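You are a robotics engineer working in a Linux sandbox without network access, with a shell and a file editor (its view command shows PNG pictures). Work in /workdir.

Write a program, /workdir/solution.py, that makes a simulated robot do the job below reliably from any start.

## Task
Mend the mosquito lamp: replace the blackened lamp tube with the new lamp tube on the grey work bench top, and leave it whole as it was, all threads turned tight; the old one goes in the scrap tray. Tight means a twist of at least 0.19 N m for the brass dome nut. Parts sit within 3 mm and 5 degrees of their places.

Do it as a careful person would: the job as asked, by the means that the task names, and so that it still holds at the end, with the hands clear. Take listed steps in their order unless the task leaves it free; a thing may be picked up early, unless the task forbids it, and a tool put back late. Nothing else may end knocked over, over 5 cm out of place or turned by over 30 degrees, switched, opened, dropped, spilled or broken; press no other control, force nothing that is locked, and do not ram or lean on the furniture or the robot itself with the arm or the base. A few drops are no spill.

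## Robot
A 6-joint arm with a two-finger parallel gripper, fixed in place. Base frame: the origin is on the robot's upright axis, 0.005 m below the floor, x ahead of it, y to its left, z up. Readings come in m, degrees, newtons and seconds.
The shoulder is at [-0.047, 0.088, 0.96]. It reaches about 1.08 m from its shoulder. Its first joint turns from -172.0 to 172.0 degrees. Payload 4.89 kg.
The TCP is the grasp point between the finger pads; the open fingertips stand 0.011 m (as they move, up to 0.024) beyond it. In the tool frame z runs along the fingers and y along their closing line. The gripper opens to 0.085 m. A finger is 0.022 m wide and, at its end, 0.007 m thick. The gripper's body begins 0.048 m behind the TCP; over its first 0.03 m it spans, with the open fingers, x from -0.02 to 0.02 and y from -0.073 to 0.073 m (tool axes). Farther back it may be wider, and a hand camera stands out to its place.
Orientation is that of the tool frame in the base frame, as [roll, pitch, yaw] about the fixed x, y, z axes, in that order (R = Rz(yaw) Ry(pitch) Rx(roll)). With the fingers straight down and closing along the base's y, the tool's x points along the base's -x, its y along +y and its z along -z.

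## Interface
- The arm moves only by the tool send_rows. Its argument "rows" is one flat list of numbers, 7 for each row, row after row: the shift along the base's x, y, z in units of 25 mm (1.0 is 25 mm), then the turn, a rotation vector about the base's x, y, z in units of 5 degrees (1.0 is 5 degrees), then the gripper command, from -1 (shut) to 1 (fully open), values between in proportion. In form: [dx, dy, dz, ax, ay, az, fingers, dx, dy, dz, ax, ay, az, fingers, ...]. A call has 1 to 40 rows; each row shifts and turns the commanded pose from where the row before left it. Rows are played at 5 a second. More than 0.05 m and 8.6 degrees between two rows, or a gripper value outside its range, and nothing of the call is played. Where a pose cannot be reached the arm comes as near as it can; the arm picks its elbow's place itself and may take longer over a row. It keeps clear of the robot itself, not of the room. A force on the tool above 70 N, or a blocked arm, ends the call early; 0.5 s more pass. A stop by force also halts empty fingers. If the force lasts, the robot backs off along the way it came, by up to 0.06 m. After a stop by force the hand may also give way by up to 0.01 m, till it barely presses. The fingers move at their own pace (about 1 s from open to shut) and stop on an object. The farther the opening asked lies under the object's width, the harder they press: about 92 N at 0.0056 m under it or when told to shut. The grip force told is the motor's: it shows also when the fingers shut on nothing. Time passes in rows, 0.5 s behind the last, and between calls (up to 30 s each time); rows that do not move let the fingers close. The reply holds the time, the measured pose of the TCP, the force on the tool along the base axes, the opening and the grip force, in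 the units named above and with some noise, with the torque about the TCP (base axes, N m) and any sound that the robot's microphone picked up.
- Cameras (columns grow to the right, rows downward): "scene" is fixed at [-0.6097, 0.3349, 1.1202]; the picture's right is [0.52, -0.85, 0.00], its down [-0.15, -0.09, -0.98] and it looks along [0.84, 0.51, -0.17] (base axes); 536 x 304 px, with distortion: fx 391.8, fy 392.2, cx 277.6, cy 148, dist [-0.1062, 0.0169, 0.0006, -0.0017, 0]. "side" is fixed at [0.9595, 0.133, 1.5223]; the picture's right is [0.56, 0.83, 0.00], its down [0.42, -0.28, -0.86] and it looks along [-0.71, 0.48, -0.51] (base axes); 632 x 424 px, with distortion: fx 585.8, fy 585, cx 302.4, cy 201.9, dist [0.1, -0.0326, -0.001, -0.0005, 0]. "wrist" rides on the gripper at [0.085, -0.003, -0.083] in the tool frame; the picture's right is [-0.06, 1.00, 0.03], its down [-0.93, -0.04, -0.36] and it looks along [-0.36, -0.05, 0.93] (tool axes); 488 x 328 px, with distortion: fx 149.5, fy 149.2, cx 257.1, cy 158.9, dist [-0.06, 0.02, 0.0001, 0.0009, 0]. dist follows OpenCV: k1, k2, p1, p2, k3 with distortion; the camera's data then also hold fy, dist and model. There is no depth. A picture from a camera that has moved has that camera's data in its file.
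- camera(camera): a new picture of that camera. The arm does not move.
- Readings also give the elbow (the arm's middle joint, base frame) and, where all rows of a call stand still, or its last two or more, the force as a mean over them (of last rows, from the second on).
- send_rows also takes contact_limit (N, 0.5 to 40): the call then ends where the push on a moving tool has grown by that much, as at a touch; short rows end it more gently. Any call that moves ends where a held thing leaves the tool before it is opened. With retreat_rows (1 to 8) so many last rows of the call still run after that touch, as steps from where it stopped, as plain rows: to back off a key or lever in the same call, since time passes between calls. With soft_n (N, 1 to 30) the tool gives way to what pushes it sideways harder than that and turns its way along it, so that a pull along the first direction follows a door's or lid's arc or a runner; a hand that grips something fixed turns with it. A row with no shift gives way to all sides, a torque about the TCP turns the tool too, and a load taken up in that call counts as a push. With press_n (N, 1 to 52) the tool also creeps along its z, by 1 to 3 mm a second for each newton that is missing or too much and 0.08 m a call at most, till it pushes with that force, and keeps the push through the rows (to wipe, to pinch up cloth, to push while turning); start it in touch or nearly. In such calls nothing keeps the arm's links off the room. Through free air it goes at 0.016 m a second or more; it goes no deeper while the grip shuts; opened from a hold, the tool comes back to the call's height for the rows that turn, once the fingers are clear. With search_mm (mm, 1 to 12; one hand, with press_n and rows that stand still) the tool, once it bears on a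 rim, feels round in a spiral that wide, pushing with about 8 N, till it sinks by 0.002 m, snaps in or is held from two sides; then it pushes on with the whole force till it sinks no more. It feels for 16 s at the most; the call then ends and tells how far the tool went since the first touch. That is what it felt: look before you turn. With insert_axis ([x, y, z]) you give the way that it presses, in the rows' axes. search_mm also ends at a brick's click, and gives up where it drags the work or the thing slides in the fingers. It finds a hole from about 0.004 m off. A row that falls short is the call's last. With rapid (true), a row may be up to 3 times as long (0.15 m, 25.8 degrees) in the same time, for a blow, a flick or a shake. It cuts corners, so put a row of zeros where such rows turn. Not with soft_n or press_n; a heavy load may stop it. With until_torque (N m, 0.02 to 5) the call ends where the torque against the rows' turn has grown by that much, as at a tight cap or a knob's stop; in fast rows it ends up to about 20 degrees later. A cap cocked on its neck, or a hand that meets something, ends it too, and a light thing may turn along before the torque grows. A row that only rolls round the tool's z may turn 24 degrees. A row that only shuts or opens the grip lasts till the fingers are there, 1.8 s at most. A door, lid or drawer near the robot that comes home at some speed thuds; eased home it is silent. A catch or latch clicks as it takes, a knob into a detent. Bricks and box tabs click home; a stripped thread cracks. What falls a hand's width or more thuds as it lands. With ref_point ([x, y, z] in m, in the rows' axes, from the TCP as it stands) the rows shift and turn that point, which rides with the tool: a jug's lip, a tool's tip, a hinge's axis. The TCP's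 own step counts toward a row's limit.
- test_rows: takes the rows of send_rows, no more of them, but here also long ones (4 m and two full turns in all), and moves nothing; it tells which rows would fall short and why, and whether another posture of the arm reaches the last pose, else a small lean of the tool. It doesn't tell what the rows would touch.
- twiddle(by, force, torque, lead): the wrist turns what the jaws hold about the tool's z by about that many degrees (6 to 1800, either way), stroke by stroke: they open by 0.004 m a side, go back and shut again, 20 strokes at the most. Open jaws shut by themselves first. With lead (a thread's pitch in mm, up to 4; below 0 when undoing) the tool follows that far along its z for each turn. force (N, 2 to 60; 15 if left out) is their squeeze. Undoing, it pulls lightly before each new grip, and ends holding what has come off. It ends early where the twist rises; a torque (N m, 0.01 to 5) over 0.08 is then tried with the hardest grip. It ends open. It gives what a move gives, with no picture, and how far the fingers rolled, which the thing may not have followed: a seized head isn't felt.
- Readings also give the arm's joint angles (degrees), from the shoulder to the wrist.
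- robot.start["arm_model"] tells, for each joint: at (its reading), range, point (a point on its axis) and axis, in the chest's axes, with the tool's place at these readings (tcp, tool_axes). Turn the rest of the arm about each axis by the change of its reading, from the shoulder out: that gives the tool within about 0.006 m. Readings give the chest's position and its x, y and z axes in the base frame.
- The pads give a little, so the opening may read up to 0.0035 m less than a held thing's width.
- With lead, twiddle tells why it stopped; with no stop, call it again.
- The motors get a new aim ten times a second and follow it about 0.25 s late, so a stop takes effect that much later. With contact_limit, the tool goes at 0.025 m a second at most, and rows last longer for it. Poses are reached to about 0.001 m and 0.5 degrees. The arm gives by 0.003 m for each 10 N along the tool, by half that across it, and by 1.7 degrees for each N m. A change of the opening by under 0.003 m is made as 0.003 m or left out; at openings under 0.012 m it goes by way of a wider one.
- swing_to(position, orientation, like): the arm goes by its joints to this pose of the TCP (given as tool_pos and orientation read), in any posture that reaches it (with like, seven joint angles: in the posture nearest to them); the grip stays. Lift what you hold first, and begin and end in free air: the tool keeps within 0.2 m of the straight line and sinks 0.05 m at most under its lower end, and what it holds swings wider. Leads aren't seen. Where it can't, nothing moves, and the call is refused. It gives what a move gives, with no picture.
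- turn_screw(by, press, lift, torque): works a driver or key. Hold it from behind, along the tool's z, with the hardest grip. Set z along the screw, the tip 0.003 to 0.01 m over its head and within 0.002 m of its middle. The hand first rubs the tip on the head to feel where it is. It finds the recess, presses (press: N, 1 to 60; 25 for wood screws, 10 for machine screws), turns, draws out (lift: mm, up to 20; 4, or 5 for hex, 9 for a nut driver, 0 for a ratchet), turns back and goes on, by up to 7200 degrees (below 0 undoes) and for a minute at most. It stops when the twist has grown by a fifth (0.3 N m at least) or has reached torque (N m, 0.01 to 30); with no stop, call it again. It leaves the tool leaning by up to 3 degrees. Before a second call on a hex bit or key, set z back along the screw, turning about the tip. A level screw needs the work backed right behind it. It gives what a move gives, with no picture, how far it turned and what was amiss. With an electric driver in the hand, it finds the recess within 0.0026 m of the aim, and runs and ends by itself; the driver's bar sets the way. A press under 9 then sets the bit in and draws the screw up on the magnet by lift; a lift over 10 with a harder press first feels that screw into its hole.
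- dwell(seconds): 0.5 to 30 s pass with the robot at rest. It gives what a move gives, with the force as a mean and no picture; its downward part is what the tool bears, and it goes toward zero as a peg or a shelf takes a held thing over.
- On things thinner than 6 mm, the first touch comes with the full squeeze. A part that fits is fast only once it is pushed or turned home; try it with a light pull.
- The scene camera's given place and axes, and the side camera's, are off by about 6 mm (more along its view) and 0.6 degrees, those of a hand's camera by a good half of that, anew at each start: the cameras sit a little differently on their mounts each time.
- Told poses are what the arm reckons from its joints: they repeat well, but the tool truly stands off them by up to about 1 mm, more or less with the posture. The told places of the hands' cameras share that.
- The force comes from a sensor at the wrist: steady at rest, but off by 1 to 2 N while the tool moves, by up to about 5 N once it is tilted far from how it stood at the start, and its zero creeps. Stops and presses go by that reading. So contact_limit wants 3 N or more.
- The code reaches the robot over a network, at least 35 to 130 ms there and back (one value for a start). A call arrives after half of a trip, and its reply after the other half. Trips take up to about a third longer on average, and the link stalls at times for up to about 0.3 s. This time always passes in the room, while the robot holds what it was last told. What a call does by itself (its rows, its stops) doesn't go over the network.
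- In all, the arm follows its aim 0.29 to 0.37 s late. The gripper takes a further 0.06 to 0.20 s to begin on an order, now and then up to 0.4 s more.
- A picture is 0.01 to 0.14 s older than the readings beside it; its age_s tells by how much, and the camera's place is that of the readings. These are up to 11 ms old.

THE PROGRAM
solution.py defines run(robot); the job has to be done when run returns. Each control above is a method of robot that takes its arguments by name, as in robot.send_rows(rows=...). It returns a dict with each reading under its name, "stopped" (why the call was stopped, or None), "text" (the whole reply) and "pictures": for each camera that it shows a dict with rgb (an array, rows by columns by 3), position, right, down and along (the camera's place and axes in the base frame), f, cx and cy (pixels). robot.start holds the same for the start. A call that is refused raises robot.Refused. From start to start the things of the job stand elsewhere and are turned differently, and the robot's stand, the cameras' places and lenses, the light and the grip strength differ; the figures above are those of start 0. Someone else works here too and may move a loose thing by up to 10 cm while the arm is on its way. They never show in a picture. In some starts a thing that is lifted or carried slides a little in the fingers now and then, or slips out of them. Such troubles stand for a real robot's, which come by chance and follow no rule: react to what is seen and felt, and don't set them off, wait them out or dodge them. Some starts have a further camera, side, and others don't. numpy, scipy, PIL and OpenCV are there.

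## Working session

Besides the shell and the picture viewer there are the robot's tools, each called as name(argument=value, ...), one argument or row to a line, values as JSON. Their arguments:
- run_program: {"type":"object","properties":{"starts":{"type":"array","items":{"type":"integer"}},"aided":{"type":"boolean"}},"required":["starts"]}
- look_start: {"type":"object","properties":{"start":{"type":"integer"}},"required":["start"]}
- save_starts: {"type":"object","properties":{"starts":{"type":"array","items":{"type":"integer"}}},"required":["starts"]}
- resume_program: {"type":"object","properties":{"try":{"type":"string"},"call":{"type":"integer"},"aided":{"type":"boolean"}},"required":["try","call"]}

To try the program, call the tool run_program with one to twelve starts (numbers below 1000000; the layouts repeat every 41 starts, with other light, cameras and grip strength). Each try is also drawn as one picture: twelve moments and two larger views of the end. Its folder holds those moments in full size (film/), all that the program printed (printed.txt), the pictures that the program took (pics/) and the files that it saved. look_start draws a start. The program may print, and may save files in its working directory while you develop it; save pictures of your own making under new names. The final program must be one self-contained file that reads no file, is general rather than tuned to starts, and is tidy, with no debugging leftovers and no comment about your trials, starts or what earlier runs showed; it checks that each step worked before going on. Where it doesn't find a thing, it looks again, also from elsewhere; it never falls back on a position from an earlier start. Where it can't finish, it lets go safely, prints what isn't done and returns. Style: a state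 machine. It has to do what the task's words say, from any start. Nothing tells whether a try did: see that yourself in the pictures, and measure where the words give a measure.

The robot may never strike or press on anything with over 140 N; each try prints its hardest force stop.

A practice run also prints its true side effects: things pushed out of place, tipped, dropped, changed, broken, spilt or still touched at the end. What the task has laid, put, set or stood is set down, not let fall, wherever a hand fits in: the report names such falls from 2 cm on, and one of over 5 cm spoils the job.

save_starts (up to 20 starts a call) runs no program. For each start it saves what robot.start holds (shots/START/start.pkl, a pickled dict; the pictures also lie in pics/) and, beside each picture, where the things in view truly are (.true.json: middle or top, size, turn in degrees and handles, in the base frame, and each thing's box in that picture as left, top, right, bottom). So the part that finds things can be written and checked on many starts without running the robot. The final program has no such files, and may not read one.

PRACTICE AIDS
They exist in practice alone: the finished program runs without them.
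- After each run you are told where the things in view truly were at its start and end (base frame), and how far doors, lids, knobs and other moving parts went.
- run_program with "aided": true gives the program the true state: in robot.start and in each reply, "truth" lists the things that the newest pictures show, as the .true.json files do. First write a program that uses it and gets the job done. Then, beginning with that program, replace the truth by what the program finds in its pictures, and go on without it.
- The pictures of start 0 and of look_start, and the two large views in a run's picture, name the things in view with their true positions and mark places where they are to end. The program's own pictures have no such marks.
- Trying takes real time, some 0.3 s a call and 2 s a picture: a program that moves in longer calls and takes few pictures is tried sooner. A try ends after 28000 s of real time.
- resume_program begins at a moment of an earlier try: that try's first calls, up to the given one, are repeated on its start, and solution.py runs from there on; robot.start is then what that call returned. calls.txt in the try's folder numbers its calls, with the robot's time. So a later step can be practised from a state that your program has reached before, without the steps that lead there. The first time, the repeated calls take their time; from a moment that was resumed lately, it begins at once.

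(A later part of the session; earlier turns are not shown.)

run_program(
  starts=[424,425,426,427,428,429,430,431,432,433,434,435],
)

```text
start 424: the program ran to its end; ended at 990 s after 444 calls; force stops 0; side effects: none; picture: runs/062_start424/film.png
truly, at the start (base frame, m): mosquito lamp base middle [0.219, 0.775, 0.82], turned -7.0 degrees; lamp tube middle [0.085, 0.817, 0.788], turned 58.0 degrees; lamp tube middle [0.196, 0.778, 0.808], turned -7.0 degrees; lamp cage middle [0.219, 0.775, 0.815], turned -7.0 degrees; lamp roof middle [0.219, 0.775, 0.877], turned -7.0 degrees; brass dome nut middle [0.219, 0.775, 0.901], turned -58.0 degrees; blackened lamp tube middle [0.242, 0.772, 0.808], turned -7.0 degrees; scrap tray top [0.224, 0.629, 0.743], turned 114.0 degrees
truly, at the end (base frame, m): mosquito lamp base middle [0.219, 0.775, 0.82], turned -7.0 degrees; lamp tube middle [0.241, 0.772, 0.808], turned 172.0 degrees; lamp tube middle [0.196, 0.778, 0.808], turned -7.0 degrees; lamp cage middle [0.219, 0.776, 0.815], turned -7.0 degrees; lamp roof middle [0.219, 0.775, 0.877], turned -7.0 degrees; brass dome nut middle [0.219, 0.775, 0.899], turned -9.0 degrees; blackened lamp tube middle [0.222, 0.634, 0.75], turned -66.0 degrees; scrap tray top [0.225, 0.629, 0.743], turned 114.0 degrees; scrap tray middle [0.225, 0.629, 0.752], turned 114.0 degrees; lamp leaflet middle [0.222, 1.045, 0.882], turned -19.0 degrees; tennis ball middle [-0.082, 0.656, 0.776], turned -58.0 degrees
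The lamp is mended; its nut took a twist of 0.30 N m.

start 425: the program ran to its end; ended at 1039 s after 474 calls; force stops 0; side effects: none; picture: runs/062_start425/film.png
truly, at the start (base frame, m): mosquito lamp base middle [0.014, 0.886, 0.823], turned 2.0 degrees; lamp tube middle [-0.004, 0.779, 0.792], turned 136.0 degrees; lamp tube middle [-0.007, 0.886, 0.811], turned 2.0 degrees; lamp cage middle [0.014, 0.886, 0.818], turned 2.0 degrees; lamp roof middle [0.014, 0.886, 0.877], turned 2.0 degrees; brass dome nut middle [0.014, 0.886, 0.898], turned -128.0 degrees; blackened lamp tube middle [0.036, 0.887, 0.811], turned 2.0 degrees; scrap tray top [0.18, 0.883, 0.749], turned 15.0 degrees
truly, at the end (base frame, m): mosquito lamp base middle [0.014, 0.887, 0.823], turned 2.0 degrees; lamp tube middle [0.036, 0.887, 0.811], turned -178.0 degrees; lamp tube middle [-0.007, 0.886, 0.811], turned 2.0 degrees; lamp cage middle [0.015, 0.886, 0.818], turned 1.0 degrees; lamp roof middle [0.015, 0.886, 0.876], turned 2.0 degrees; brass dome nut middle [0.014, 0.887, 0.898], turned 74.0 degrees; blackened lamp tube middle [0.178, 0.881, 0.756], turned 15.0 degrees; scrap tray top [0.18, 0.883, 0.749], turned 15.0 degrees; lamp leaflet middle [-0.039, 1.097, 0.883], turned 3.0 degrees; scrap tray middle [0.18, 0.883, 0.759], turned 15.0 degrees
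fit_nut: the dome nut is not where it was
The lamp is mended; its nut took a twist of 0.39 N m.

start 426: the program ran to its end; ended at 928 s after 431 calls; force stops 0; side effects: none; picture: runs/062_start426/film.png
truly, at the start (base frame, m): mosquito lamp base middle [0.111, 0.664, 0.824], turned -51.0 degrees; lamp tube middle [-0.067, 0.873, 0.792], turned 23.0 degrees; lamp tube middle [0.097, 0.682, 0.812], turned -51.0 degrees; lamp cage middle [0.111, 0.664, 0.819], turned -51.0 degrees; lamp roof middle [0.111, 0.664, 0.88], turned -51.0 degrees; brass dome nut middle [0.111, 0.664, 0.904], turned 158.0 degrees; blackened lamp tube middle [0.125, 0.647, 0.812], turned -51.0 degrees; scrap tray top [0.338, 0.704, 0.748], turned -1.0 degrees; tennis ball middle [-0.115, 0.678, 0.781], turned 12.0 degrees; brown lost property dish middle [-0.115, 0.678, 0.757], turned 12.0 degrees; thumb nut middle [-0.276, 0.671, 0.755], turned -66.0 degrees
truly, at the end (base frame, m): mosquito lamp base middle [0.111, 0.665, 0.824], turned -51.0 degrees; lamp tube middle [0.124, 0.647, 0.812], turned 129.0 degrees; lamp tube middle [0.097, 0.682, 0.812], turned -51.0 degrees; lamp cage middle [0.11, 0.665, 0.819], turned -51.0 degrees; lamp roof middle [0.11, 0.664, 0.88], turned -51.0 degrees; brass dome nut middle [0.111, 0.665, 0.902], turned 119.0 degrees; blackened lamp tube middle [0.349, 0.702, 0.755], turned -1.0 degrees; scrap tray top [0.338, 0.704, 0.748], turned -1.0 degrees; tennis ball middle [-0.115, 0.678, 0.781], turned 12.0 degrees; brown lost property dish middle [-0.115, 0.678, 0.757], turned 12.0 degrees; scrap tray middle [0.338, 0.704, 0.758], turned -1.0 degrees; lamp leaflet middle [0.166, 1.041, 0.875], turned -18.0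 degrees
The lamp is mended; its nut took a twist of 0.30 N m.

start 427: the program ran to its end; ended at 1063 s after 469 calls; force stops 0; side effects: none; picture: runs/062_start427/film.png
truly, at the start (base frame, m): mosquito lamp base middle [0.534, 0.579, 0.827], turned -38.0 degrees; lamp tube middle [0.511, 0.766, 0.795], turned 41.0 degrees; lamp tube middle [0.516, 0.593, 0.814], turned -38.0 degrees; lamp cage middle [0.534, 0.579, 0.821], turned -38.0 degrees; lamp roof middle [0.534, 0.579, 0.881], turned -38.0 degrees; brass dome nut middle [0.534, 0.579, 0.903], turned -38.0 degrees; blackened lamp tube middle [0.551, 0.566, 0.814], turned -38.0 degrees; scrap tray top [0.674, 0.653, 0.751], turned -128.0 degrees; thumb nut middle [0.106, 0.861, 0.758], turned 10.0 degrees; tennis ball middle [0.297, 0.736, 0.784], turned 0.0 degrees; brown lost property dish middle [0.297, 0.736, 0.76], turned 0.0 degrees
truly, at the end (base frame, m): mosquito lamp base middle [0.534, 0.579, 0.827], turned -39.0 degrees; lamp tube middle [0.551, 0.566, 0.814], turned 141.0 degrees; lamp tube middle [0.516, 0.593, 0.814], turned -39.0 degrees; lamp cage middle [0.533, 0.579, 0.821], turned -38.0 degrees; lamp roof middle [0.534, 0.579, 0.881], turned -38.0 degrees; brass dome nut middle [0.534, 0.579, 0.903], turned 46.0 degrees; blackened lamp tube middle [0.67, 0.646, 0.758], turned -127.0 degrees; scrap tray top [0.675, 0.653, 0.751], turned -128.0 degrees; scrap tray middle [0.675, 0.653, 0.761], turned -128.0 degrees; tennis ball middle [0.297, 0.736, 0.784], turned 0.0 degrees; brown lost property dish middle [0.297, 0.736, 0.76], turned 0.0 degrees; lamp leaflet middle [0.686, 0.914, 0.875], turned -33.0 degrees
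The lamp is mended; its nut took a twist of 0.32 N m.

start 428: the program ran to its end; ended at 1030 s after 465 calls; force stops 0; side effects: none; picture: runs/062_start428/film.png
truly, at the start (base frame, m): mosquito lamp base middle [0.249, 0.644, 0.819], turned -18.0 degrees; lamp tube middle [0.407, 0.663, 0.788], turned -108.0 degrees; lamp tube middle [0.228, 0.65, 0.807], turned -18.0 degrees; lamp cage middle [0.249, 0.644, 0.813], turned -18.0 degrees; lamp roof middle [0.249, 0.644, 0.872], turned -18.0 degrees; brass dome nut middle [0.249, 0.644, 0.893], turned -18.0 degrees; blackened lamp tube middle [0.269, 0.637, 0.807], turned -18.0 degrees; scrap tray top [0.455, 0.792, 0.745], turned -10.0 degrees
truly, at the end (base frame, m): mosquito lamp base middle [0.249, 0.644, 0.819], turned -18.0 degrees; lamp tube middle [0.27, 0.636, 0.807], turned -18.0 degrees; lamp tube middle [0.228, 0.65, 0.807], turned -18.0 degrees; lamp cage middle [0.249, 0.644, 0.813], turned -18.0 degrees; lamp roof middle [0.249, 0.643, 0.872], turned -19.0 degrees; brass dome nut middle [0.249, 0.644, 0.893], turned 180.0 degrees; blackened lamp tube middle [0.45, 0.792, 0.752], turned 170.0 degrees; scrap tray top [0.455, 0.792, 0.745], turned -10.0 degrees; scrap tray middle [0.455, 0.792, 0.755], turned -10.0 degrees; lamp leaflet middle [0.245, 1.008, 0.875], turned -5.0 degrees; tennis ball middle [-0.071, 0.742, 0.778], turned -62.0 degrees
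fit_roof: the roof is not where it was
The lamp is mended; its nut took a twist of 0.32 N m.

start 429: the program ran to its end; ended at 1025 s after 485 calls; force stops 0; side effects: none; picture: runs/062_start429/film.png
truly, at the start (base frame, m): mosquito lamp base middle [0.321, 0.548, 0.824], turned -23.0 degrees; lamp tube middle [0.43, 0.529, 0.792], turned -149.0 degrees; lamp tube middle [0.301, 0.557, 0.812], turned -23.0 degrees; lamp cage middle [0.321, 0.548, 0.819], turned -23.0 degrees; lamp roof middle [0.321, 0.548, 0.88], turned -23.0 degrees; brass dome nut middle [0.321, 0.548, 0.903], turned -104.0 degrees; blackened lamp tube middle [0.342, 0.539, 0.812], turned -23.0 degrees; scrap tray top [0.538, 0.623, 0.748], turned -28.0 degrees
truly, at the end (base frame, m): mosquito lamp base middle [0.321, 0.548, 0.824], turned -23.0 degrees; lamp tube middle [0.343, 0.539, 0.812], turned -23.0 degrees; lamp tube middle [0.301, 0.557, 0.812], turned -23.0 degrees; lamp cage middle [0.32, 0.548, 0.819], turned -23.0 degrees; lamp roof middle [0.321, 0.549, 0.88], turned -22.0 degrees; brass dome nut middle [0.321, 0.548, 0.902], turned 89.0 degrees; blackened lamp tube middle [0.538, 0.624, 0.755], turned 143.0 degrees; scrap tray top [0.539, 0.622, 0.748], turned -27.0 degrees; scrap tray middle [0.539, 0.622, 0.757], turned -27.0 degrees; lamp leaflet middle [0.491, 0.858, 0.874], turned -33.0 degrees; tennis ball middle [0.072, 0.78, 0.781], turned -56.0 degrees
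The lamp is mended; its nut took a twist of 0.37 N m.

start 430: the program ran to its end; ended at 1046 s after 465 calls; force stops 0; side effects: none; picture: runs/062_start430/film.png
truly, at the start (base frame, m): mosquito lamp base middle [0.122, 0.726, 0.814], turned -16.0 degrees; lamp tube middle [-0.035, 0.848, 0.784], turned 137.0 degrees; lamp tube middle [0.101, 0.731, 0.803], turned -16.0 degrees; lamp cage middle [0.122, 0.726, 0.809], turned -16.0 degrees; lamp roof middle [0.122, 0.726, 0.867], turned -16.0 degrees; brass dome nut middle [0.122, 0.726, 0.89], turned 109.0 degrees; blackened lamp tube middle [0.143, 0.72, 0.803], turned -16.0 degrees; scrap tray top [0.314, 0.782, 0.743], turned -6.0 degrees; scrap tray middle [0.314, 0.782, 0.752], turned -6.0 degrees
truly, at the end (base frame, m): mosquito lamp base middle [0.122, 0.726, 0.814], turned -16.0 degrees; lamp tube middle [0.142, 0.72, 0.803], turned 165.0 degrees; lamp tube middle [0.101, 0.731, 0.803], turned -16.0 degrees; lamp cage middle [0.121, 0.726, 0.809], turned -15.0 degrees; lamp roof middle [0.122, 0.726, 0.867], turned -15.0 degrees; brass dome nut middle [0.122, 0.726, 0.888], turned 41.0 degrees; blackened lamp tube middle [0.319, 0.779, 0.749], turned 174.0 degrees; scrap tray top [0.312, 0.783, 0.743], turned -6.0 degrees; scrap tray middle [0.312, 0.783, 0.752], turned -6.0 degrees; tennis ball middle [-0.19, 0.725, 0.776], turned -51.0 degrees; lamp leaflet middle [0.125, 1.105, 0.874], turned -8.0 degrees; brown lost property dish middle [-0.19, 0.725, 0.752], turned -51.0 degrees
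The lamp is mended; its nut took a twist of 0.31 N m.

start 431: the program ran to its end; ended at 1011 s after 456 calls; force stops 0; side effects: none; picture: runs/062_start431/film.png
truly, at the start (base frame, m): mosquito lamp base middle [0.179, 0.822, 0.811], turned -31.0 degrees; lamp tube middle [0.292, 0.705, 0.78], turned -109.0 degrees; lamp tube middle [0.16, 0.833, 0.799], turned -31.0 degrees; lamp cage middle [0.179, 0.822, 0.806], turned -31.0 degrees; lamp roof middle [0.179, 0.822, 0.864], turned -31.0 degrees; brass dome nut middle [0.179, 0.822, 0.886], turned -48.0 degrees; blackened lamp tube middle [0.197, 0.81, 0.799], turned -31.0 degrees; scrap tray top [0.379, 0.803, 0.738], turned 8.0 degrees; thumb nut middle [-0.256, 0.685, 0.745], turned -51.0 degrees; yellow pump head middle [-0.195, 0.759, 0.745], turned -26.0 degrees; tennis ball middle [-0.101, 0.768, 0.771], turned 12.0 degrees; thumb nut middle [-0.35, 0.76, 0.745], turned -35.0 degrees; pink pump head middle [-0.3, 0.792, 0.745], turned 23.0 degrees; brown lost property dish middle [-0.101, 0.768, 0.747], turned 12.0 degrees; teal pump head middle [-0.241, 0.842, 0.745], turned -51.0 degrees; pink pump middle [-0.168, 0.915, 0.797], turned -6.0 degrees
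truly, at the end (base frame, m): mosquito lamp base middle [0.179, 0.822, 0.811], turned -31.0 degrees; lamp tube middle [0.197, 0.811, 0.799], turned -31.0 degrees; lamp tube middle [0.16, 0.833, 0.799], turned -31.0 degrees; lamp cage middle [0.18, 0.822, 0.806], turned -31.0 degrees; lamp roof middle [0.178, 0.822, 0.864], turned -31.0 degrees; brass dome nut middle [0.179, 0.822, 0.885], turned -117.0 degrees; blackened lamp tube middle [0.376, 0.802, 0.745], turned 8.0 degrees; scrap tray top [0.382, 0.805, 0.738], turned 8.0 degrees; lamp leaflet middle [0.18, 1.099, 0.873], turned 4.0 degrees; scrap tray middle [0.382, 0.805, 0.749], turned 8.0 degrees; tennis ball middle [-0.101, 0.768, 0.771], turned 12.0 degrees; brown lost property dish middle [-0.101, 0.768, 0.747], turned 12.0 degrees; pink pump middle [-0.168, 0.915, 0.797], turned -6.0 degrees
The lamp is mended; its nut took a twist of 0.41 N m.

start 432: the program ran to its end; ended at 1037 s after 469 calls; force stops 0; side effects: none; picture: runs/062_start432/film.png
truly, at the start (base frame, m): mosquito lamp base middle [0.033, 0.798, 0.824], turned -18.0 degrees; lamp tube middle [-0.033, 0.953, 0.794], turned 155.0 degrees; lamp tube middle [0.013, 0.805, 0.813], turned -18.0 degrees; lamp cage middle [0.033, 0.798, 0.819], turned -18.0 degrees; lamp roof middle [0.033, 0.798, 0.877], turned -18.0 degrees; brass dome nut middle [0.033, 0.798, 0.898], turned -18.0 degrees; blackened lamp tube middle [0.054, 0.792, 0.813], turned -18.0 degrees; scrap tray top [0.257, 0.874, 0.752], turned -12.0 degrees
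truly, at the end (base frame, m): mosquito lamp base middle [0.033, 0.798, 0.824], turned -18.0 degrees; lamp tube middle [0.054, 0.792, 0.813], turned 163.0 degrees; lamp tube middle [0.013, 0.805, 0.813], turned -18.0 degrees; lamp cage middle [0.034, 0.799, 0.819], turned -18.0 degrees; lamp roof middle [0.034, 0.798, 0.877], turned -18.0 degrees; brass dome nut middle [0.033, 0.798, 0.898], turned -31.0 degrees; blackened lamp tube middle [0.253, 0.874, 0.759], turned -13.0 degrees; scrap tray top [0.257, 0.875, 0.752], turned -13.0 degrees; tennis ball middle [-0.227, 0.855, 0.785], turned -21.0 degrees; scrap tray middle [0.257, 0.875, 0.763], turned -13.0 degrees; brown lost property dish middle [-0.227, 0.855, 0.761], turned -21.0 degrees; lamp leaflet middle [0.041, 1.145, 0.873], turned 6.0 degrees
fit_nut: the dome nut is not where it was
The lamp is mended; its nut took a twist of 0.32 N m.

start 433: the program ran to its end; ended at 1103 s after 489 calls; force stops 0; side effects: none; picture: runs/062_start433/film.png
truly, at the start (base frame, m): mosquito lamp base middle [0.502, 0.582, 0.825], turned -25.0 degrees; lamp tube middle [0.457, 0.819, 0.793], turned 9.0 degrees; lamp tube middle [0.481, 0.592, 0.812], turned -25.0 degrees; lamp cage middle [0.502, 0.582, 0.819], turned -25.0 degrees; lamp roof middle [0.502, 0.582, 0.881], turned -25.0 degrees; brass dome nut middle [0.502, 0.582, 0.903], turned -25.0 degrees; blackened lamp tube middle [0.522, 0.573, 0.812], turned -25.0 degrees; scrap tray top [0.601, 0.723, 0.748], turned 123.0 degrees
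truly, at the end (base frame, m): mosquito lamp base middle [0.501, 0.583, 0.825], turned -25.0 degrees; lamp tube middle [0.522, 0.572, 0.812], turned 153.0 degrees; lamp tube middle [0.481, 0.592, 0.812], turned -25.0 degrees; lamp cage middle [0.5, 0.582, 0.819], turned -25.0 degrees; lamp roof middle [0.5, 0.583, 0.881], turned -25.0 degrees; brass dome nut middle [0.501, 0.583, 0.903], turned 43.0 degrees; blackened lamp tube middle [0.602, 0.717, 0.756], turned -57.0 degrees; scrap tray top [0.601, 0.723, 0.748], turned 123.0 degrees; scrap tray middle [0.601, 0.723, 0.759], turned 123.0 degrees; tennis ball middle [0.299, 0.686, 0.781], turned -75.0 degrees; brown lost property dish middle [0.299, 0.686, 0.756], turned -75.0 degrees; lamp leaflet middle [0.677, 0.889, 0.875], turned -34.0 degrees; yellow pump head middle [0.352, 0.852, 0.755], turned -62.0 degrees
The lamp is mended; its nut took a twist of 0.27 N m.

start 434: the program ran to its end; ended at 1061 s after 488 calls; force stops 0; side effects: none; picture: runs/062_start434/film.png
truly, at the start (base frame, m): mosquito lamp base middle [0.37, 0.48, 0.826], turned -43.0 degrees; lamp tube middle [0.457, 0.385, 0.795], turned -115.0 degrees; lamp tube middle [0.354, 0.495, 0.814], turned -43.0 degrees; lamp cage middle [0.37, 0.48, 0.821], turned -43.0 degrees; lamp roof middle [0.37, 0.48, 0.88], turned -43.0 degrees; brass dome nut middle [0.37, 0.48, 0.903], turned 137.0 degrees; blackened lamp tube middle [0.386, 0.465, 0.814], turned -43.0 degrees; scrap tray top [0.593, 0.428, 0.752], turned 54.0 degrees; thumb nut middle [0.173, 0.697, 0.76], turned -41.0 degrees; thumb nut middle [0.113, 0.81, 0.76], turned -98.0 degrees; tennis ball middle [0.275, 0.604, 0.786], turned -32.0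 degrees; pink pump head middle [0.176, 0.8, 0.76], turned -4.0 degrees; brown lost property dish middle [0.275, 0.604, 0.761], turned -32.0 degrees; teal pump head middle [0.221, 0.778, 0.76], turned -39.0 degrees; yellow pump head middle [0.262, 0.726, 0.76], turned 0.0 degrees; lock bar middle [-0.038, 0.881, 0.76], turned -64.0 degrees
truly, at the end (base frame, m): mosquito lamp base middle [0.372, 0.482, 0.826], turned -43.0 degrees; lamp tube middle [0.388, 0.466, 0.814], turned -44.0 degrees; lamp tube middle [0.356, 0.497, 0.814], turned -43.0 degrees; lamp cage middle [0.372, 0.482, 0.821], turned -44.0 degrees; lamp roof middle [0.371, 0.481, 0.88], turned -43.0 degrees; brass dome nut middle [0.372, 0.482, 0.902], turned 73.0 degrees; blackened lamp tube middle [0.597, 0.431, 0.759], turned -125.0 degrees; scrap tray top [0.591, 0.425, 0.752], turned 54.0 degrees; tennis ball middle [0.275, 0.604, 0.786], turned -32.0 degrees; brown lost property dish middle [0.275, 0.604, 0.761], turned -32.0 degrees; scrap tray middle [0.591, 0.425, 0.762], turned 54.0 degrees; yellow pump head middle [0.262, 0.726, 0.76], turned 0.0 degrees; pink pump middle [0.353, 0.833, 0.812], turned -42.0 degrees; thumb nut middle [0.173, 0.697, 0.76], turned -41.0 degrees
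The lamp is mended; its nut took a twist of 0.31 N m.

start 435: the program ran to its end; ended at 977 s after 445 calls; force stops 0; side effects: none; picture: runs/062_start435/film.png
truly, at the start (base frame, m): mosquito lamp base middle [0.003, 0.696, 0.823], turned 1.0 degrees; lamp tube middle [-0.165, 0.73, 0.792], turned -70.0 degrees; lamp tube middle [-0.018, 0.696, 0.811], turned 1.0 degrees; lamp cage middle [0.003, 0.696, 0.817], turned 1.0 degrees; lamp roof middle [0.003, 0.696, 0.875], turned 1.0 degrees; brass dome nut middle [0.003, 0.696, 0.897], turned -128.0 degrees; blackened lamp tube middle [0.025, 0.696, 0.811], turned 1.0 degrees; scrap tray top [-0.018, 0.884, 0.75], turned -104.0 degrees
truly, at the end (base frame, m): mosquito lamp base middle [0.004, 0.696, 0.823], turned 1.0 degrees; lamp tube middle [0.025, 0.697, 0.811], turned 1.0 degrees; lamp tube middle [-0.018, 0.696, 0.811], turned 1.0 degrees; lamp cage middle [0.004, 0.696, 0.817], turned 1.0 degrees; lamp roof middle [0.004, 0.697, 0.875], turned 2.0 degrees; brass dome nut middle [0.004, 0.696, 0.896], turned 53.0 degrees; blackened lamp tube middle [-0.018, 0.876, 0.757], turned -104.0 degrees; scrap tray top [-0.018, 0.885, 0.75], turned -104.0 degrees; scrap tray middle [-0.018, 0.885, 0.76], turned -104.0 degrees
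The lamp is mended; its nut took a twist of 0.47 N m.
```

```bash
cd /workdir && for d in runs/062_start*; do echo "$d: $(cat $d/printed.txt | tr '\n' '|')"; done; ls runs/062_start428; grep -il -E "thud|slip|crack" runs/06[12]_start*/*.txt; md5sum solution.py
```

```text
runs/062_start424: The lamp is mended; its nut took a twist of 0.30 N m.|
runs/062_start425: fit_nut: the dome nut is not where it was|The lamp is mended; its nut took a twist of 0.39 N m.|
runs/062_start426: The lamp is mended; its nut took a twist of 0.30 N m.|
runs/062_start427: The lamp is mended; its nut took a twist of 0.32 N m.|
runs/062_start428: fit_roof: the roof is not where it was|The lamp is mended; its nut took a twist of 0.32 N m.|
runs/062_start429: The lamp is mended; its nut took a twist of 0.37 N m.|
runs/062_start430: The lamp is mended; its nut took a twist of 0.31 N m.|
runs/062_start431: The lamp is mended; its nut took a twist of 0.41 N m.|
runs/062_start432: fit_nut: the dome nut is not where it was|The lamp is mended; its nut took a twist of 0.32 N m.|
runs/062_start433: The lamp is mended; its nut took a twist of 0.27 N m.|
runs/062_start434: The lamp is mended; its nut took a twist of 0.31 N m.|
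runs/062_start435: The lamp is mended; its nut took a twist of 0.47 N m.|
calls.txt
film
film.png
pics
printed.txt
solution.py
2d6a273f05be12ee0df2be42df329b92  solution.py
```

View /workdir/runs/062_start428/film.png

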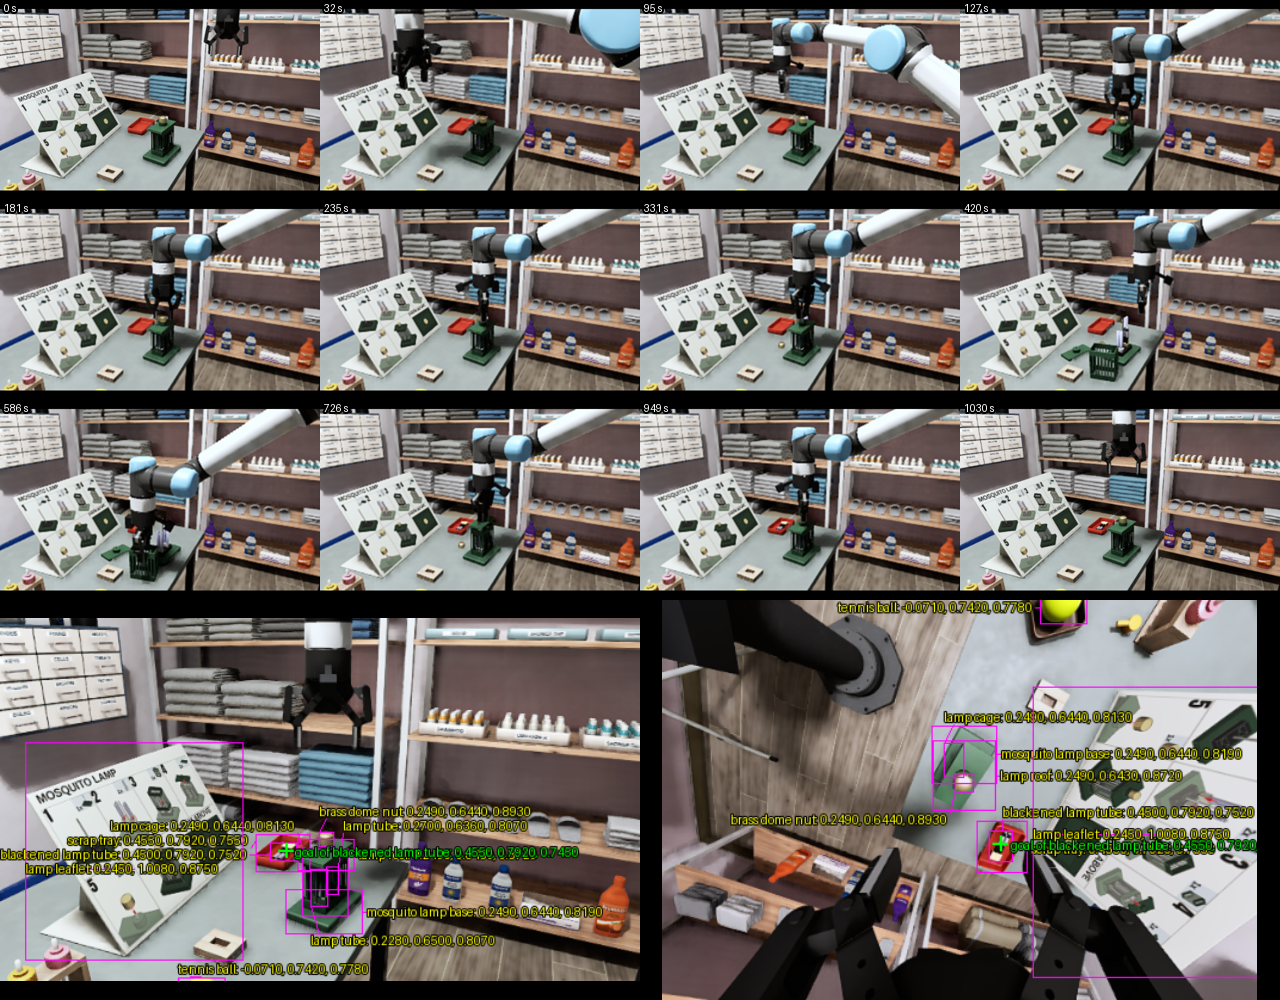

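run_program(
  starts=[439,440,441,442,443,444,445,446,447,448,449,450],
)

```text
start 439: the program ran to its end; ended at 1019 s after 495 calls; force stops 0; side effects: none; picture: runs/063_start439/film.png
truly, at the start (base frame, m): mosquito lamp base middle [0.395, 0.476, 0.814], turned -66.0 degrees; lamp tube middle [0.446, 0.647, 0.784], turned 111.0 degrees; lamp tube middle [0.386, 0.495, 0.802], turned -66.0 degrees; lamp cage middle [0.395, 0.476, 0.808], turned -66.0 degrees; lamp roof middle [0.395, 0.476, 0.866], turned -66.0 degrees; brass dome nut middle [0.395, 0.476, 0.887], turned -66.0 degrees; blackened lamp tube middle [0.404, 0.457, 0.802], turned -66.0 degrees; scrap tray top [0.544, 0.63, 0.742], turned 49.0 degrees
truly, at the end (base frame, m): mosquito lamp base middle [0.395, 0.476, 0.814], turned -66.0 degrees; lamp tube middle [0.404, 0.457, 0.802], turned 115.0 degrees; lamp tube middle [0.386, 0.495, 0.802], turned -66.0 degrees; lamp cage middle [0.395, 0.476, 0.808], turned -65.0 degrees; lamp roof middle [0.395, 0.477, 0.866], turned -65.0 degrees; brass dome nut middle [0.395, 0.476, 0.887], turned 27.0 degrees; blackened lamp tube middle [0.548, 0.632, 0.749], turned 49.0 degrees; scrap tray top [0.544, 0.63, 0.742], turned 49.0 degrees; scrap tray middle [0.544, 0.63, 0.753], turned 49.0 degrees; tennis ball middle [0.167, 0.648, 0.775], turned -10.0 degrees; brown lost property dish middle [0.167, 0.648, 0.751], turned -10.0 degrees
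The lamp is mended; its nut took a twist of 0.39 N m.

start 440: the program ran to its end; ended at 993 s after 429 calls; force stops 0; side effects: none; picture: runs/063_start440/film.png
truly, at the start (base frame, m): mosquito lamp base middle [0.129, 0.748, 0.823], turned 18.0 degrees; lamp tube middle [-0.062, 0.94, 0.793], turned -46.0 degrees; lamp tube middle [0.109, 0.742, 0.812], turned 18.0 degrees; lamp cage middle [0.129, 0.748, 0.818], turned 18.0 degrees; lamp roof middle [0.129, 0.748, 0.876], turned 18.0 degrees; brass dome nut middle [0.129, 0.748, 0.897], turned -80.0 degrees; blackened lamp tube middle [0.149, 0.755, 0.812], turned 18.0 degrees; scrap tray top [0.258, 0.876, 0.752], turned -2.0 degrees
truly, at the end (base frame, m): mosquito lamp base middle [0.13, 0.749, 0.823], turned 18.0 degrees; lamp tube middle [0.15, 0.756, 0.812], turned 18.0 degrees; lamp tube middle [0.11, 0.743, 0.812], turned 18.0 degrees; lamp cage middle [0.131, 0.75, 0.818], turned 18.0 degrees; lamp roof middle [0.13, 0.75, 0.876], turned 19.0 degrees; brass dome nut middle [0.13, 0.749, 0.896], turned 10.0 degrees; blackened lamp tube middle [0.254, 0.876, 0.759], turned 176.0 degrees; scrap tray top [0.263, 0.875, 0.752], turned -2.0 degrees; scrap tray middle [0.263, 0.875, 0.762], turned -2.0 degrees; lamp leaflet middle [0.118, 1.093, 0.881], turned -3.0 degrees
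The lamp is mended; its nut took a twist of 0.32 N m.

start 441: the program ran to its end; ended at 975 s after 453 calls; force stops 0; side effects: none; picture: runs/063_start441/film.png
truly, at the start (base frame, m): mosquito lamp base middle [0.005, 0.825, 0.825], turned 41.0 degrees; lamp tube middle [-0.076, 0.618, 0.794], turned 74.0 degrees; lamp tube middle [-0.011, 0.811, 0.813], turned 41.0 degrees; lamp cage middle [0.005, 0.825, 0.82], turned 41.0 degrees; lamp roof middle [0.005, 0.825, 0.879], turned 41.0 degrees; brass dome nut middle [0.005, 0.825, 0.901], turned -158.0 degrees; blackened lamp tube middle [0.022, 0.84, 0.813], turned 41.0 degrees; scrap tray top [0.05, 0.63, 0.751], turned 100.0 degrees
truly, at the end (base frame, m): mosquito lamp base middle [0.006, 0.825, 0.825], turned 41.0 degrees; lamp tube middle [0.022, 0.84, 0.813], turned -139.0 degrees; lamp tube middle [-0.011, 0.811, 0.813], turned 41.0 degrees; lamp cage middle [0.006, 0.825, 0.82], turned 41.0 degrees; lamp roof middle [0.005, 0.825, 0.879], turned 42.0 degrees; brass dome nut middle [0.006, 0.825, 0.901], turned 95.0 degrees; blackened lamp tube middle [0.05, 0.635, 0.758], turned -80.0 degrees; scrap tray top [0.05, 0.63, 0.751], turned 100.0 degrees; lamp leaflet middle [-0.022, 1.052, 0.883], turned -5.0 degrees; scrap tray middle [0.05, 0.63, 0.761], turned 100.0 degrees
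The lamp is mended; its nut took a twist of 0.41 N m.

start 442: the program ran to its end; ended at 1106 s after 500 calls; force stops 0; side effects: none; picture: runs/063_start442/film.png
truly, at the start (base frame, m): mosquito lamp base middle [0.366, 0.577, 0.816], turned -50.0 degrees; lamp tube middle [0.269, 0.545, 0.784], turned 51.0 degrees; lamp tube middle [0.351, 0.595, 0.803], turned -50.0 degrees; lamp cage middle [0.366, 0.577, 0.81], turned -50.0 degrees; lamp roof middle [0.366, 0.577, 0.871], turned -50.0 degrees; brass dome nut middle [0.366, 0.577, 0.893], turned -50.0 degrees; blackened lamp tube middle [0.38, 0.56, 0.803], turned -50.0 degrees; scrap tray top [0.443, 0.737, 0.739], turned -10.0 degrees
truly, at the end (base frame, m): mosquito lamp base middle [0.365, 0.577, 0.816], turned -50.0 degrees; lamp tube middle [0.38, 0.561, 0.803], turned 129.0 degrees; lamp tube middle [0.351, 0.595, 0.803], turned -50.0 degrees; lamp cage middle [0.365, 0.577, 0.81], turned -51.0 degrees; lamp roof middle [0.365, 0.578, 0.871], turned -50.0 degrees; brass dome nut middle [0.365, 0.577, 0.893], turned -90.0 degrees; blackened lamp tube middle [0.45, 0.734, 0.747], turned -10.0 degrees; scrap tray top [0.443, 0.737, 0.739], turned -10.0 degrees; scrap tray middle [0.443, 0.737, 0.75], turned -10.0 degrees; tennis ball middle [0.059, 0.703, 0.772], turned -18.0 degrees
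The lamp is mended; its nut took a twist of 0.31 N m.

start 443: the program ran to its end; ended at 1074 s after 492 calls; force stops 0; side effects: none; picture: runs/063_start443/film.png
truly, at the start (base frame, m): mosquito lamp base middle [0.442, 0.568, 0.814], turned -50.0 degrees; lamp tube middle [0.309, 0.568, 0.783], turned -118.0 degrees; lamp tube middle [0.428, 0.585, 0.802], turned -50.0 degrees; lamp cage middle [0.442, 0.568, 0.809], turned -50.0 degrees; lamp roof middle [0.442, 0.568, 0.867], turned -50.0 degrees; brass dome nut middle [0.442, 0.568, 0.888], turned -50.0 degrees; blackened lamp tube middle [0.456, 0.551, 0.802], turned -50.0 degrees; scrap tray top [0.551, 0.4, 0.741], turned -91.0 degrees; tennis ball middle [0.18, 0.714, 0.774], turned -22.0 degrees; brown lost property dish middle [0.18, 0.714, 0.75], turned -22.0 degrees; thumb nut middle [0.107, 0.807, 0.747], turned -6.0 degrees; thumb nut middle [0.186, 0.806, 0.747], turned -41.0 degrees; yellow pump head middle [0.309, 0.764, 0.748], turned 7.0 degrees; pink pump head middle [0.155, 0.868, 0.748], turned -87.0 degrees; pink pump middle [0.343, 0.885, 0.799], turned -44.0 degrees; yellow pump middle [0.304, 0.922, 0.799], turned -44.0 degrees
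truly, at the end (base frame, m): mosquito lamp base middle [0.442, 0.568, 0.814], turned -50.0 degrees; lamp tube middle [0.456, 0.551, 0.802], turned -50.0 degrees; lamp tube middle [0.428, 0.585, 0.802], turned -50.0 degrees; lamp cage middle [0.443, 0.568, 0.809], turned -50.0 degrees; lamp roof middle [0.443, 0.568, 0.867], turned -50.0 degrees; brass dome nut middle [0.442, 0.568, 0.888], turned -116.0 degrees; blackened lamp tube middle [0.55, 0.408, 0.748], turned 90.0 degrees; scrap tray top [0.551, 0.397, 0.741], turned -91.0 degrees; scrap tray middle [0.551, 0.397, 0.75], turned -91.0 degrees; lamp leaflet middle [0.723, 0.684, 0.86], turned -23.0 degrees; yellow pump head middle [0.309, 0.764, 0.748], turned 7.0 degrees; pink pump middle [0.343, 0.885, 0.799], turned -44.0 degrees; tennis ball middle [0.18, 0.714, 0.774], turned -22.0 degrees; brown lost property dish middle [0.18, 0.714, 0.75], turned -22.0 degrees
The lamp is mended; its nut took a twist of 0.34 N m.

start 444: the program ran to its end; ended at 1035 s after 476 calls; force stops 0; side effects: none; picture: runs/063_start444/film.png
truly, at the start (base frame, m): mosquito lamp base middle [0.374, 0.646, 0.809], turned 42.0 degrees; lamp tube middle [0.372, 0.506, 0.778], turned 153.0 degrees; lamp tube middle [0.358, 0.631, 0.797], turned 42.0 degrees; lamp cage middle [0.374, 0.646, 0.804], turned 42.0 degrees; lamp roof middle [0.374, 0.646, 0.863], turned 42.0 degrees; brass dome nut middle [0.374, 0.646, 0.885], turned 42.0 degrees; blackened lamp tube middle [0.39, 0.66, 0.797], turned 42.0 degrees; scrap tray top [0.578, 0.586, 0.736], turned -14.0 degrees; tennis ball middle [0.096, 0.709, 0.768], turned -34.0 degrees; brown lost property dish middle [0.096, 0.709, 0.744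], turned -34.0 degrees
truly, at the end (base frame, m): mosquito lamp base middle [0.374, 0.645, 0.809], turned 42.0 degrees; lamp tube middle [0.391, 0.66, 0.797], turned -138.0 degrees; lamp tube middle [0.358, 0.631, 0.797], turned 42.0 degrees; lamp cage middle [0.374, 0.645, 0.804], turned 43.0 degrees; lamp roof middle [0.375, 0.646, 0.863], turned 43.0 degrees; brass dome nut middle [0.374, 0.645, 0.885], turned 18.0 degrees; blackened lamp tube middle [0.584, 0.583, 0.743], turned 167.0 degrees; scrap tray top [0.579, 0.586, 0.736], turned -14.0 degrees; scrap tray middle [0.579, 0.586, 0.746], turned -14.0 degrees; lamp leaflet middle [0.501, 0.942, 0.866], turned -29.0 degrees; tennis ball middle [0.096, 0.709, 0.768], turned -34.0 degrees; brown lost property dish middle [0.096, 0.709, 0.744], turned -34.0 degrees
The lamp is mended; its nut took a twist of 0.33 N m.

start 445: the program ran to its end; ended at 1063 s after 497 calls; force stops 0; side effects: none; picture: runs/063_start445/film.png
truly, at the start (base frame, m): mosquito lamp base middle [0.01, 0.797, 0.812], turned 19.0 degrees; lamp tube middle [-0.116, 0.897, 0.781], turned 62.0 degrees; lamp tube middle [-0.011, 0.79, 0.8], turned 19.0 degrees; lamp cage middle [0.01, 0.797, 0.807], turned 19.0 degrees; lamp roof middle [0.01, 0.797, 0.867], turned 19.0 degrees; brass dome nut middle [0.01, 0.797, 0.889], turned 19.0 degrees; blackened lamp tube middle [0.031, 0.805, 0.8], turned 19.0 degrees; scrap tray top [0.203, 0.793, 0.738], turned -10.0 degrees
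truly, at the end (base frame, m): mosquito lamp base middle [0.01, 0.797, 0.812], turned 19.0 degrees; lamp tube middle [0.031, 0.805, 0.8], turned -162.0 degrees; lamp tube middle [-0.011, 0.79, 0.8], turned 19.0 degrees; lamp cage middle [0.01, 0.797, 0.807], turned 19.0 degrees; lamp roof middle [0.01, 0.797, 0.867], turned 20.0 degrees; brass dome nut middle [0.01, 0.797, 0.889], turned 37.0 degrees; blackened lamp tube middle [0.21, 0.79, 0.745], turned 170.0 degrees; scrap tray top [0.203, 0.793, 0.738], turned -10.0 degrees; lamp leaflet middle [0.069, 1.065, 0.863], turned -6.0 degrees; scrap tray middle [0.203, 0.793, 0.748], turned -10.0 degrees; tennis ball middle [-0.276, 0.659, 0.77], turned -5.0 degrees
The lamp is mended; its nut took a twist of 0.30 N m.

start 446: the program ran to its end; ended at 953 s after 442 calls; force stops 0; side effects: none; picture: runs/063_start446/film.png
truly, at the start (base frame, m): mosquito lamp base middle [0.212, 0.845, 0.812], turned 1.0 degrees; lamp tube middle [0.309, 0.723, 0.78], turned -13.0 degrees; lamp tube middle [0.19, 0.844, 0.8], turned 1.0 degrees; lamp cage middle [0.212, 0.845, 0.807], turned 1.0 degrees; lamp roof middle [0.212, 0.845, 0.867], turned 1.0 degrees; brass dome nut middle [0.212, 0.845, 0.889], turned 104.0 degrees; blackened lamp tube middle [0.235, 0.845, 0.8], turned 1.0 degrees; scrap tray top [0.432, 0.786, 0.737], turned -8.0 degrees; tennis ball middle [-0.088, 0.743, 0.77], turned -46.0 degrees; brown lost property dish middle [-0.088, 0.743, 0.745], turned -46.0 degrees
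truly, at the end (base frame, m): mosquito lamp base middle [0.212, 0.845, 0.812], turned 1.0 degrees; lamp tube middle [0.235, 0.846, 0.8], turned -179.0 degrees; lamp tube middle [0.19, 0.844, 0.8], turned 1.0 degrees; lamp cage middle [0.212, 0.844, 0.807], turned 1.0 degrees; lamp roof middle [0.212, 0.845, 0.866], turned 2.0 degrees; brass dome nut middle [0.212, 0.845, 0.888], turned 122.0 degrees; blackened lamp tube middle [0.428, 0.786, 0.744], turned 172.0 degrees; scrap tray top [0.432, 0.786, 0.737], turned -8.0 degrees; lamp leaflet middle [0.329, 1.077, 0.872], turned -11.0 degrees; scrap tray middle [0.432, 0.786, 0.748], turned -8.0 degrees; pink pump middle [-0.125, 0.94, 0.795], turned -10.0 degrees; tennis ball middle [-0.088, 0.743, 0.77], turned -46.0 degrees; yellow pump head middle [-0.105, 0.879, 0.744], turned -28.0 degrees
The lamp is mended; its nut took a twist of 0.31 N m.

start 447: the program ran to its end; ended at 1002 s after 446 calls; force stops 0; side effects: none; picture: runs/063_start447/film.png
truly, at the start (base frame, m): mosquito lamp base middle [0.288, 0.865, 0.829], turned -40.0 degrees; lamp tube middle [0.19, 0.755, 0.797], turned 161.0 degrees; lamp tube middle [0.271, 0.88, 0.817], turned -40.0 degrees; lamp cage middle [0.288, 0.865, 0.823], turned -40.0 degrees; lamp roof middle [0.288, 0.865, 0.884], turned -40.0 degrees; brass dome nut middle [0.288, 0.865, 0.905], turned -40.0 degrees; blackened lamp tube middle [0.305, 0.851, 0.817], turned -40.0 degrees; scrap tray top [0.472, 0.617, 0.754], turned -122.0 degrees
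truly, at the end (base frame, m): mosquito lamp base middle [0.288, 0.866, 0.829], turned -38.0 degrees; lamp tube middle [0.305, 0.852, 0.817], turned -38.0 degrees; lamp tube middle [0.27, 0.879, 0.817], turned -38.0 degrees; lamp cage middle [0.289, 0.866, 0.823], turned -38.0 degrees; lamp roof middle [0.288, 0.866, 0.884], turned -38.0 degrees; brass dome nut middle [0.288, 0.866, 0.905], turned -20.0 degrees; blackened lamp tube middle [0.476, 0.621, 0.761], turned 58.0 degrees; scrap tray top [0.472, 0.617, 0.754], turned -122.0 degrees; pink pump middle [0.145, 1.004, 0.814], turned -34.0 degrees; yellow pump head middle [0.143, 0.912, 0.761], turned -3.0 degrees; lamp leaflet middle [0.545, 0.894, 0.882], turned -33.0 degrees; tennis ball middle [0.075, 0.79, 0.786], turned -25.0 degrees; yellow pump middle [0.099, 1.035, 0.814], turned -34.0 degrees; brown lost property dish middle [0.075, 0.79, 0.762], turned -25.0 degrees; teal pump head middle [0.08, 0.931, 0.761], turned 7.0 degrees; teal pump middle [0.053, 1.066, 0.814], turned -34.0 degrees
The lamp is mended; its nut took a twist of 0.43 N m.

start 448: the program ran to its end; ended at 963 s after 451 calls; force stops 0; side effects: none; picture: runs/063_start448/film.png
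truly, at the start (base frame, m): mosquito lamp base middle [0.489, 0.539, 0.82], turned -48.0 degrees; lamp tube middle [0.586, 0.682, 0.787], turned -153.0 degrees; lamp tube middle [0.474, 0.556, 0.807], turned -48.0 degrees; lamp cage middle [0.489, 0.539, 0.814], turned -48.0 degrees; lamp roof middle [0.489, 0.539, 0.876], turned -48.0 degrees; brass dome nut middle [0.489, 0.539, 0.9], turned -133.0 degrees; blackened lamp tube middle [0.505, 0.522, 0.807], turned -48.0 degrees; scrap tray top [0.672, 0.513, 0.743], turned -136.0 degrees
truly, at the end (base frame, m): mosquito lamp base middle [0.489, 0.539, 0.82], turned -48.0 degrees; lamp tube middle [0.504, 0.523, 0.807], turned -48.0 degrees; lamp tube middle [0.474, 0.556, 0.807], turned -48.0 degrees; lamp cage middle [0.489, 0.54, 0.814], turned -48.0 degrees; lamp roof middle [0.489, 0.539, 0.876], turned -47.0 degrees; brass dome nut middle [0.489, 0.539, 0.898], turned -93.0 degrees; blackened lamp tube middle [0.668, 0.508, 0.75], turned -136.0 degrees; scrap tray top [0.672, 0.513, 0.743], turned -136.0 degrees; scrap tray middle [0.672, 0.513, 0.753], turned -136.0 degrees; tennis ball middle [0.283, 0.72, 0.776], turned 5.0 degrees; brown lost property dish middle [0.283, 0.72, 0.752], turned 5.0 degrees; lamp leaflet middle [0.736, 0.806, 0.877], turned -53.0 degrees
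The lamp is mended; its nut took a twist of 0.33 N m.

start 449: the program ran to its end; ended at 1064 s after 483 calls; force stops 0; side effects: none; picture: runs/063_start449/film.png
truly, at the start (base frame, m): mosquito lamp base middle [0.123, 0.788, 0.825], turned 17.0 degrees; lamp tube middle [-0.002, 0.732, 0.792], turned 148.0 degrees; lamp tube middle [0.101, 0.781, 0.812], turned 17.0 degrees; lamp cage middle [0.123, 0.788, 0.819], turned 17.0 degrees; lamp roof middle [0.123, 0.788, 0.881], turned 17.0 degrees; brass dome nut middle [0.123, 0.788, 0.903], turned -53.0 degrees; blackened lamp tube middle [0.144, 0.794, 0.812], turned 17.0 degrees; scrap tray top [0.232, 0.945, 0.748], turned -5.0 degrees
truly, at the end (base frame, m): mosquito lamp base middle [0.123, 0.788, 0.825], turned 17.0 degrees; lamp tube middle [0.145, 0.794, 0.812], turned -163.0 degrees; lamp tube middle [0.101, 0.781, 0.812], turned 17.0 degrees; lamp cage middle [0.122, 0.788, 0.819], turned 17.0 degrees; lamp roof middle [0.123, 0.787, 0.88], turned 18.0 degrees; brass dome nut middle [0.123, 0.788, 0.903], turned -67.0 degrees; blackened lamp tube middle [0.231, 0.947, 0.763], turned -94.0 degrees; scrap tray top [0.236, 0.945, 0.748], turned -5.0 degrees; scrap tray middle [0.236, 0.945, 0.758], turned -5.0 degrees; lamp leaflet middle [-0.058, 1.072, 0.872], turned -8.0 degrees; tennis ball middle [-0.2, 0.754, 0.781], turned -2.0 degrees
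The lamp is mended; its nut took a twist of 0.31 N m.

start 450: the program ran to its end; ended at 1014 s after 480 calls; force stops 0; side effects: none; picture: runs/063_start450/film.png
truly, at the start (base frame, m): mosquito lamp base middle [0.501, 0.609, 0.811], turned -25.0 degrees; lamp tube middle [0.499, 0.759, 0.78], turned -45.0 degrees; lamp tube middle [0.481, 0.619, 0.799], turned -25.0 degrees; lamp cage middle [0.501, 0.609, 0.806], turned -25.0 degrees; lamp roof middle [0.501, 0.609, 0.866], turned -25.0 degrees; brass dome nut middle [0.501, 0.609, 0.888], turned -25.0 degrees; blackened lamp tube middle [0.522, 0.6, 0.799], turned -25.0 degrees; scrap tray top [0.722, 0.58, 0.736], turned -46.0 degrees
truly, at the end (base frame, m): mosquito lamp base middle [0.502, 0.609, 0.811], turned -25.0 degrees; lamp tube middle [0.522, 0.6, 0.799], turned -25.0 degrees; lamp tube middle [0.481, 0.619, 0.799], turned -25.0 degrees; lamp cage middle [0.502, 0.61, 0.806], turned -25.0 degrees; lamp roof middle [0.502, 0.61, 0.866], turned -25.0 degrees; brass dome nut middle [0.502, 0.609, 0.888], turned -79.0 degrees; blackened lamp tube middle [0.729, 0.571, 0.743], turned 134.0 degrees; scrap tray top [0.722, 0.58, 0.736], turned -46.0 degrees; scrap tray middle [0.722, 0.58, 0.745], turned -46.0 degrees; tennis ball middle [0.294, 0.787, 0.769], turned -52.0 degrees; lamp leaflet middle [0.689, 0.895, 0.873], turned -34.0 degrees; brown lost property dish middle [0.294, 0.787, 0.745], turned -52.0 degrees
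fit_nut: the dome nut is not where it was
The lamp is mended; its nut took a twist of 0.31 N m.
```

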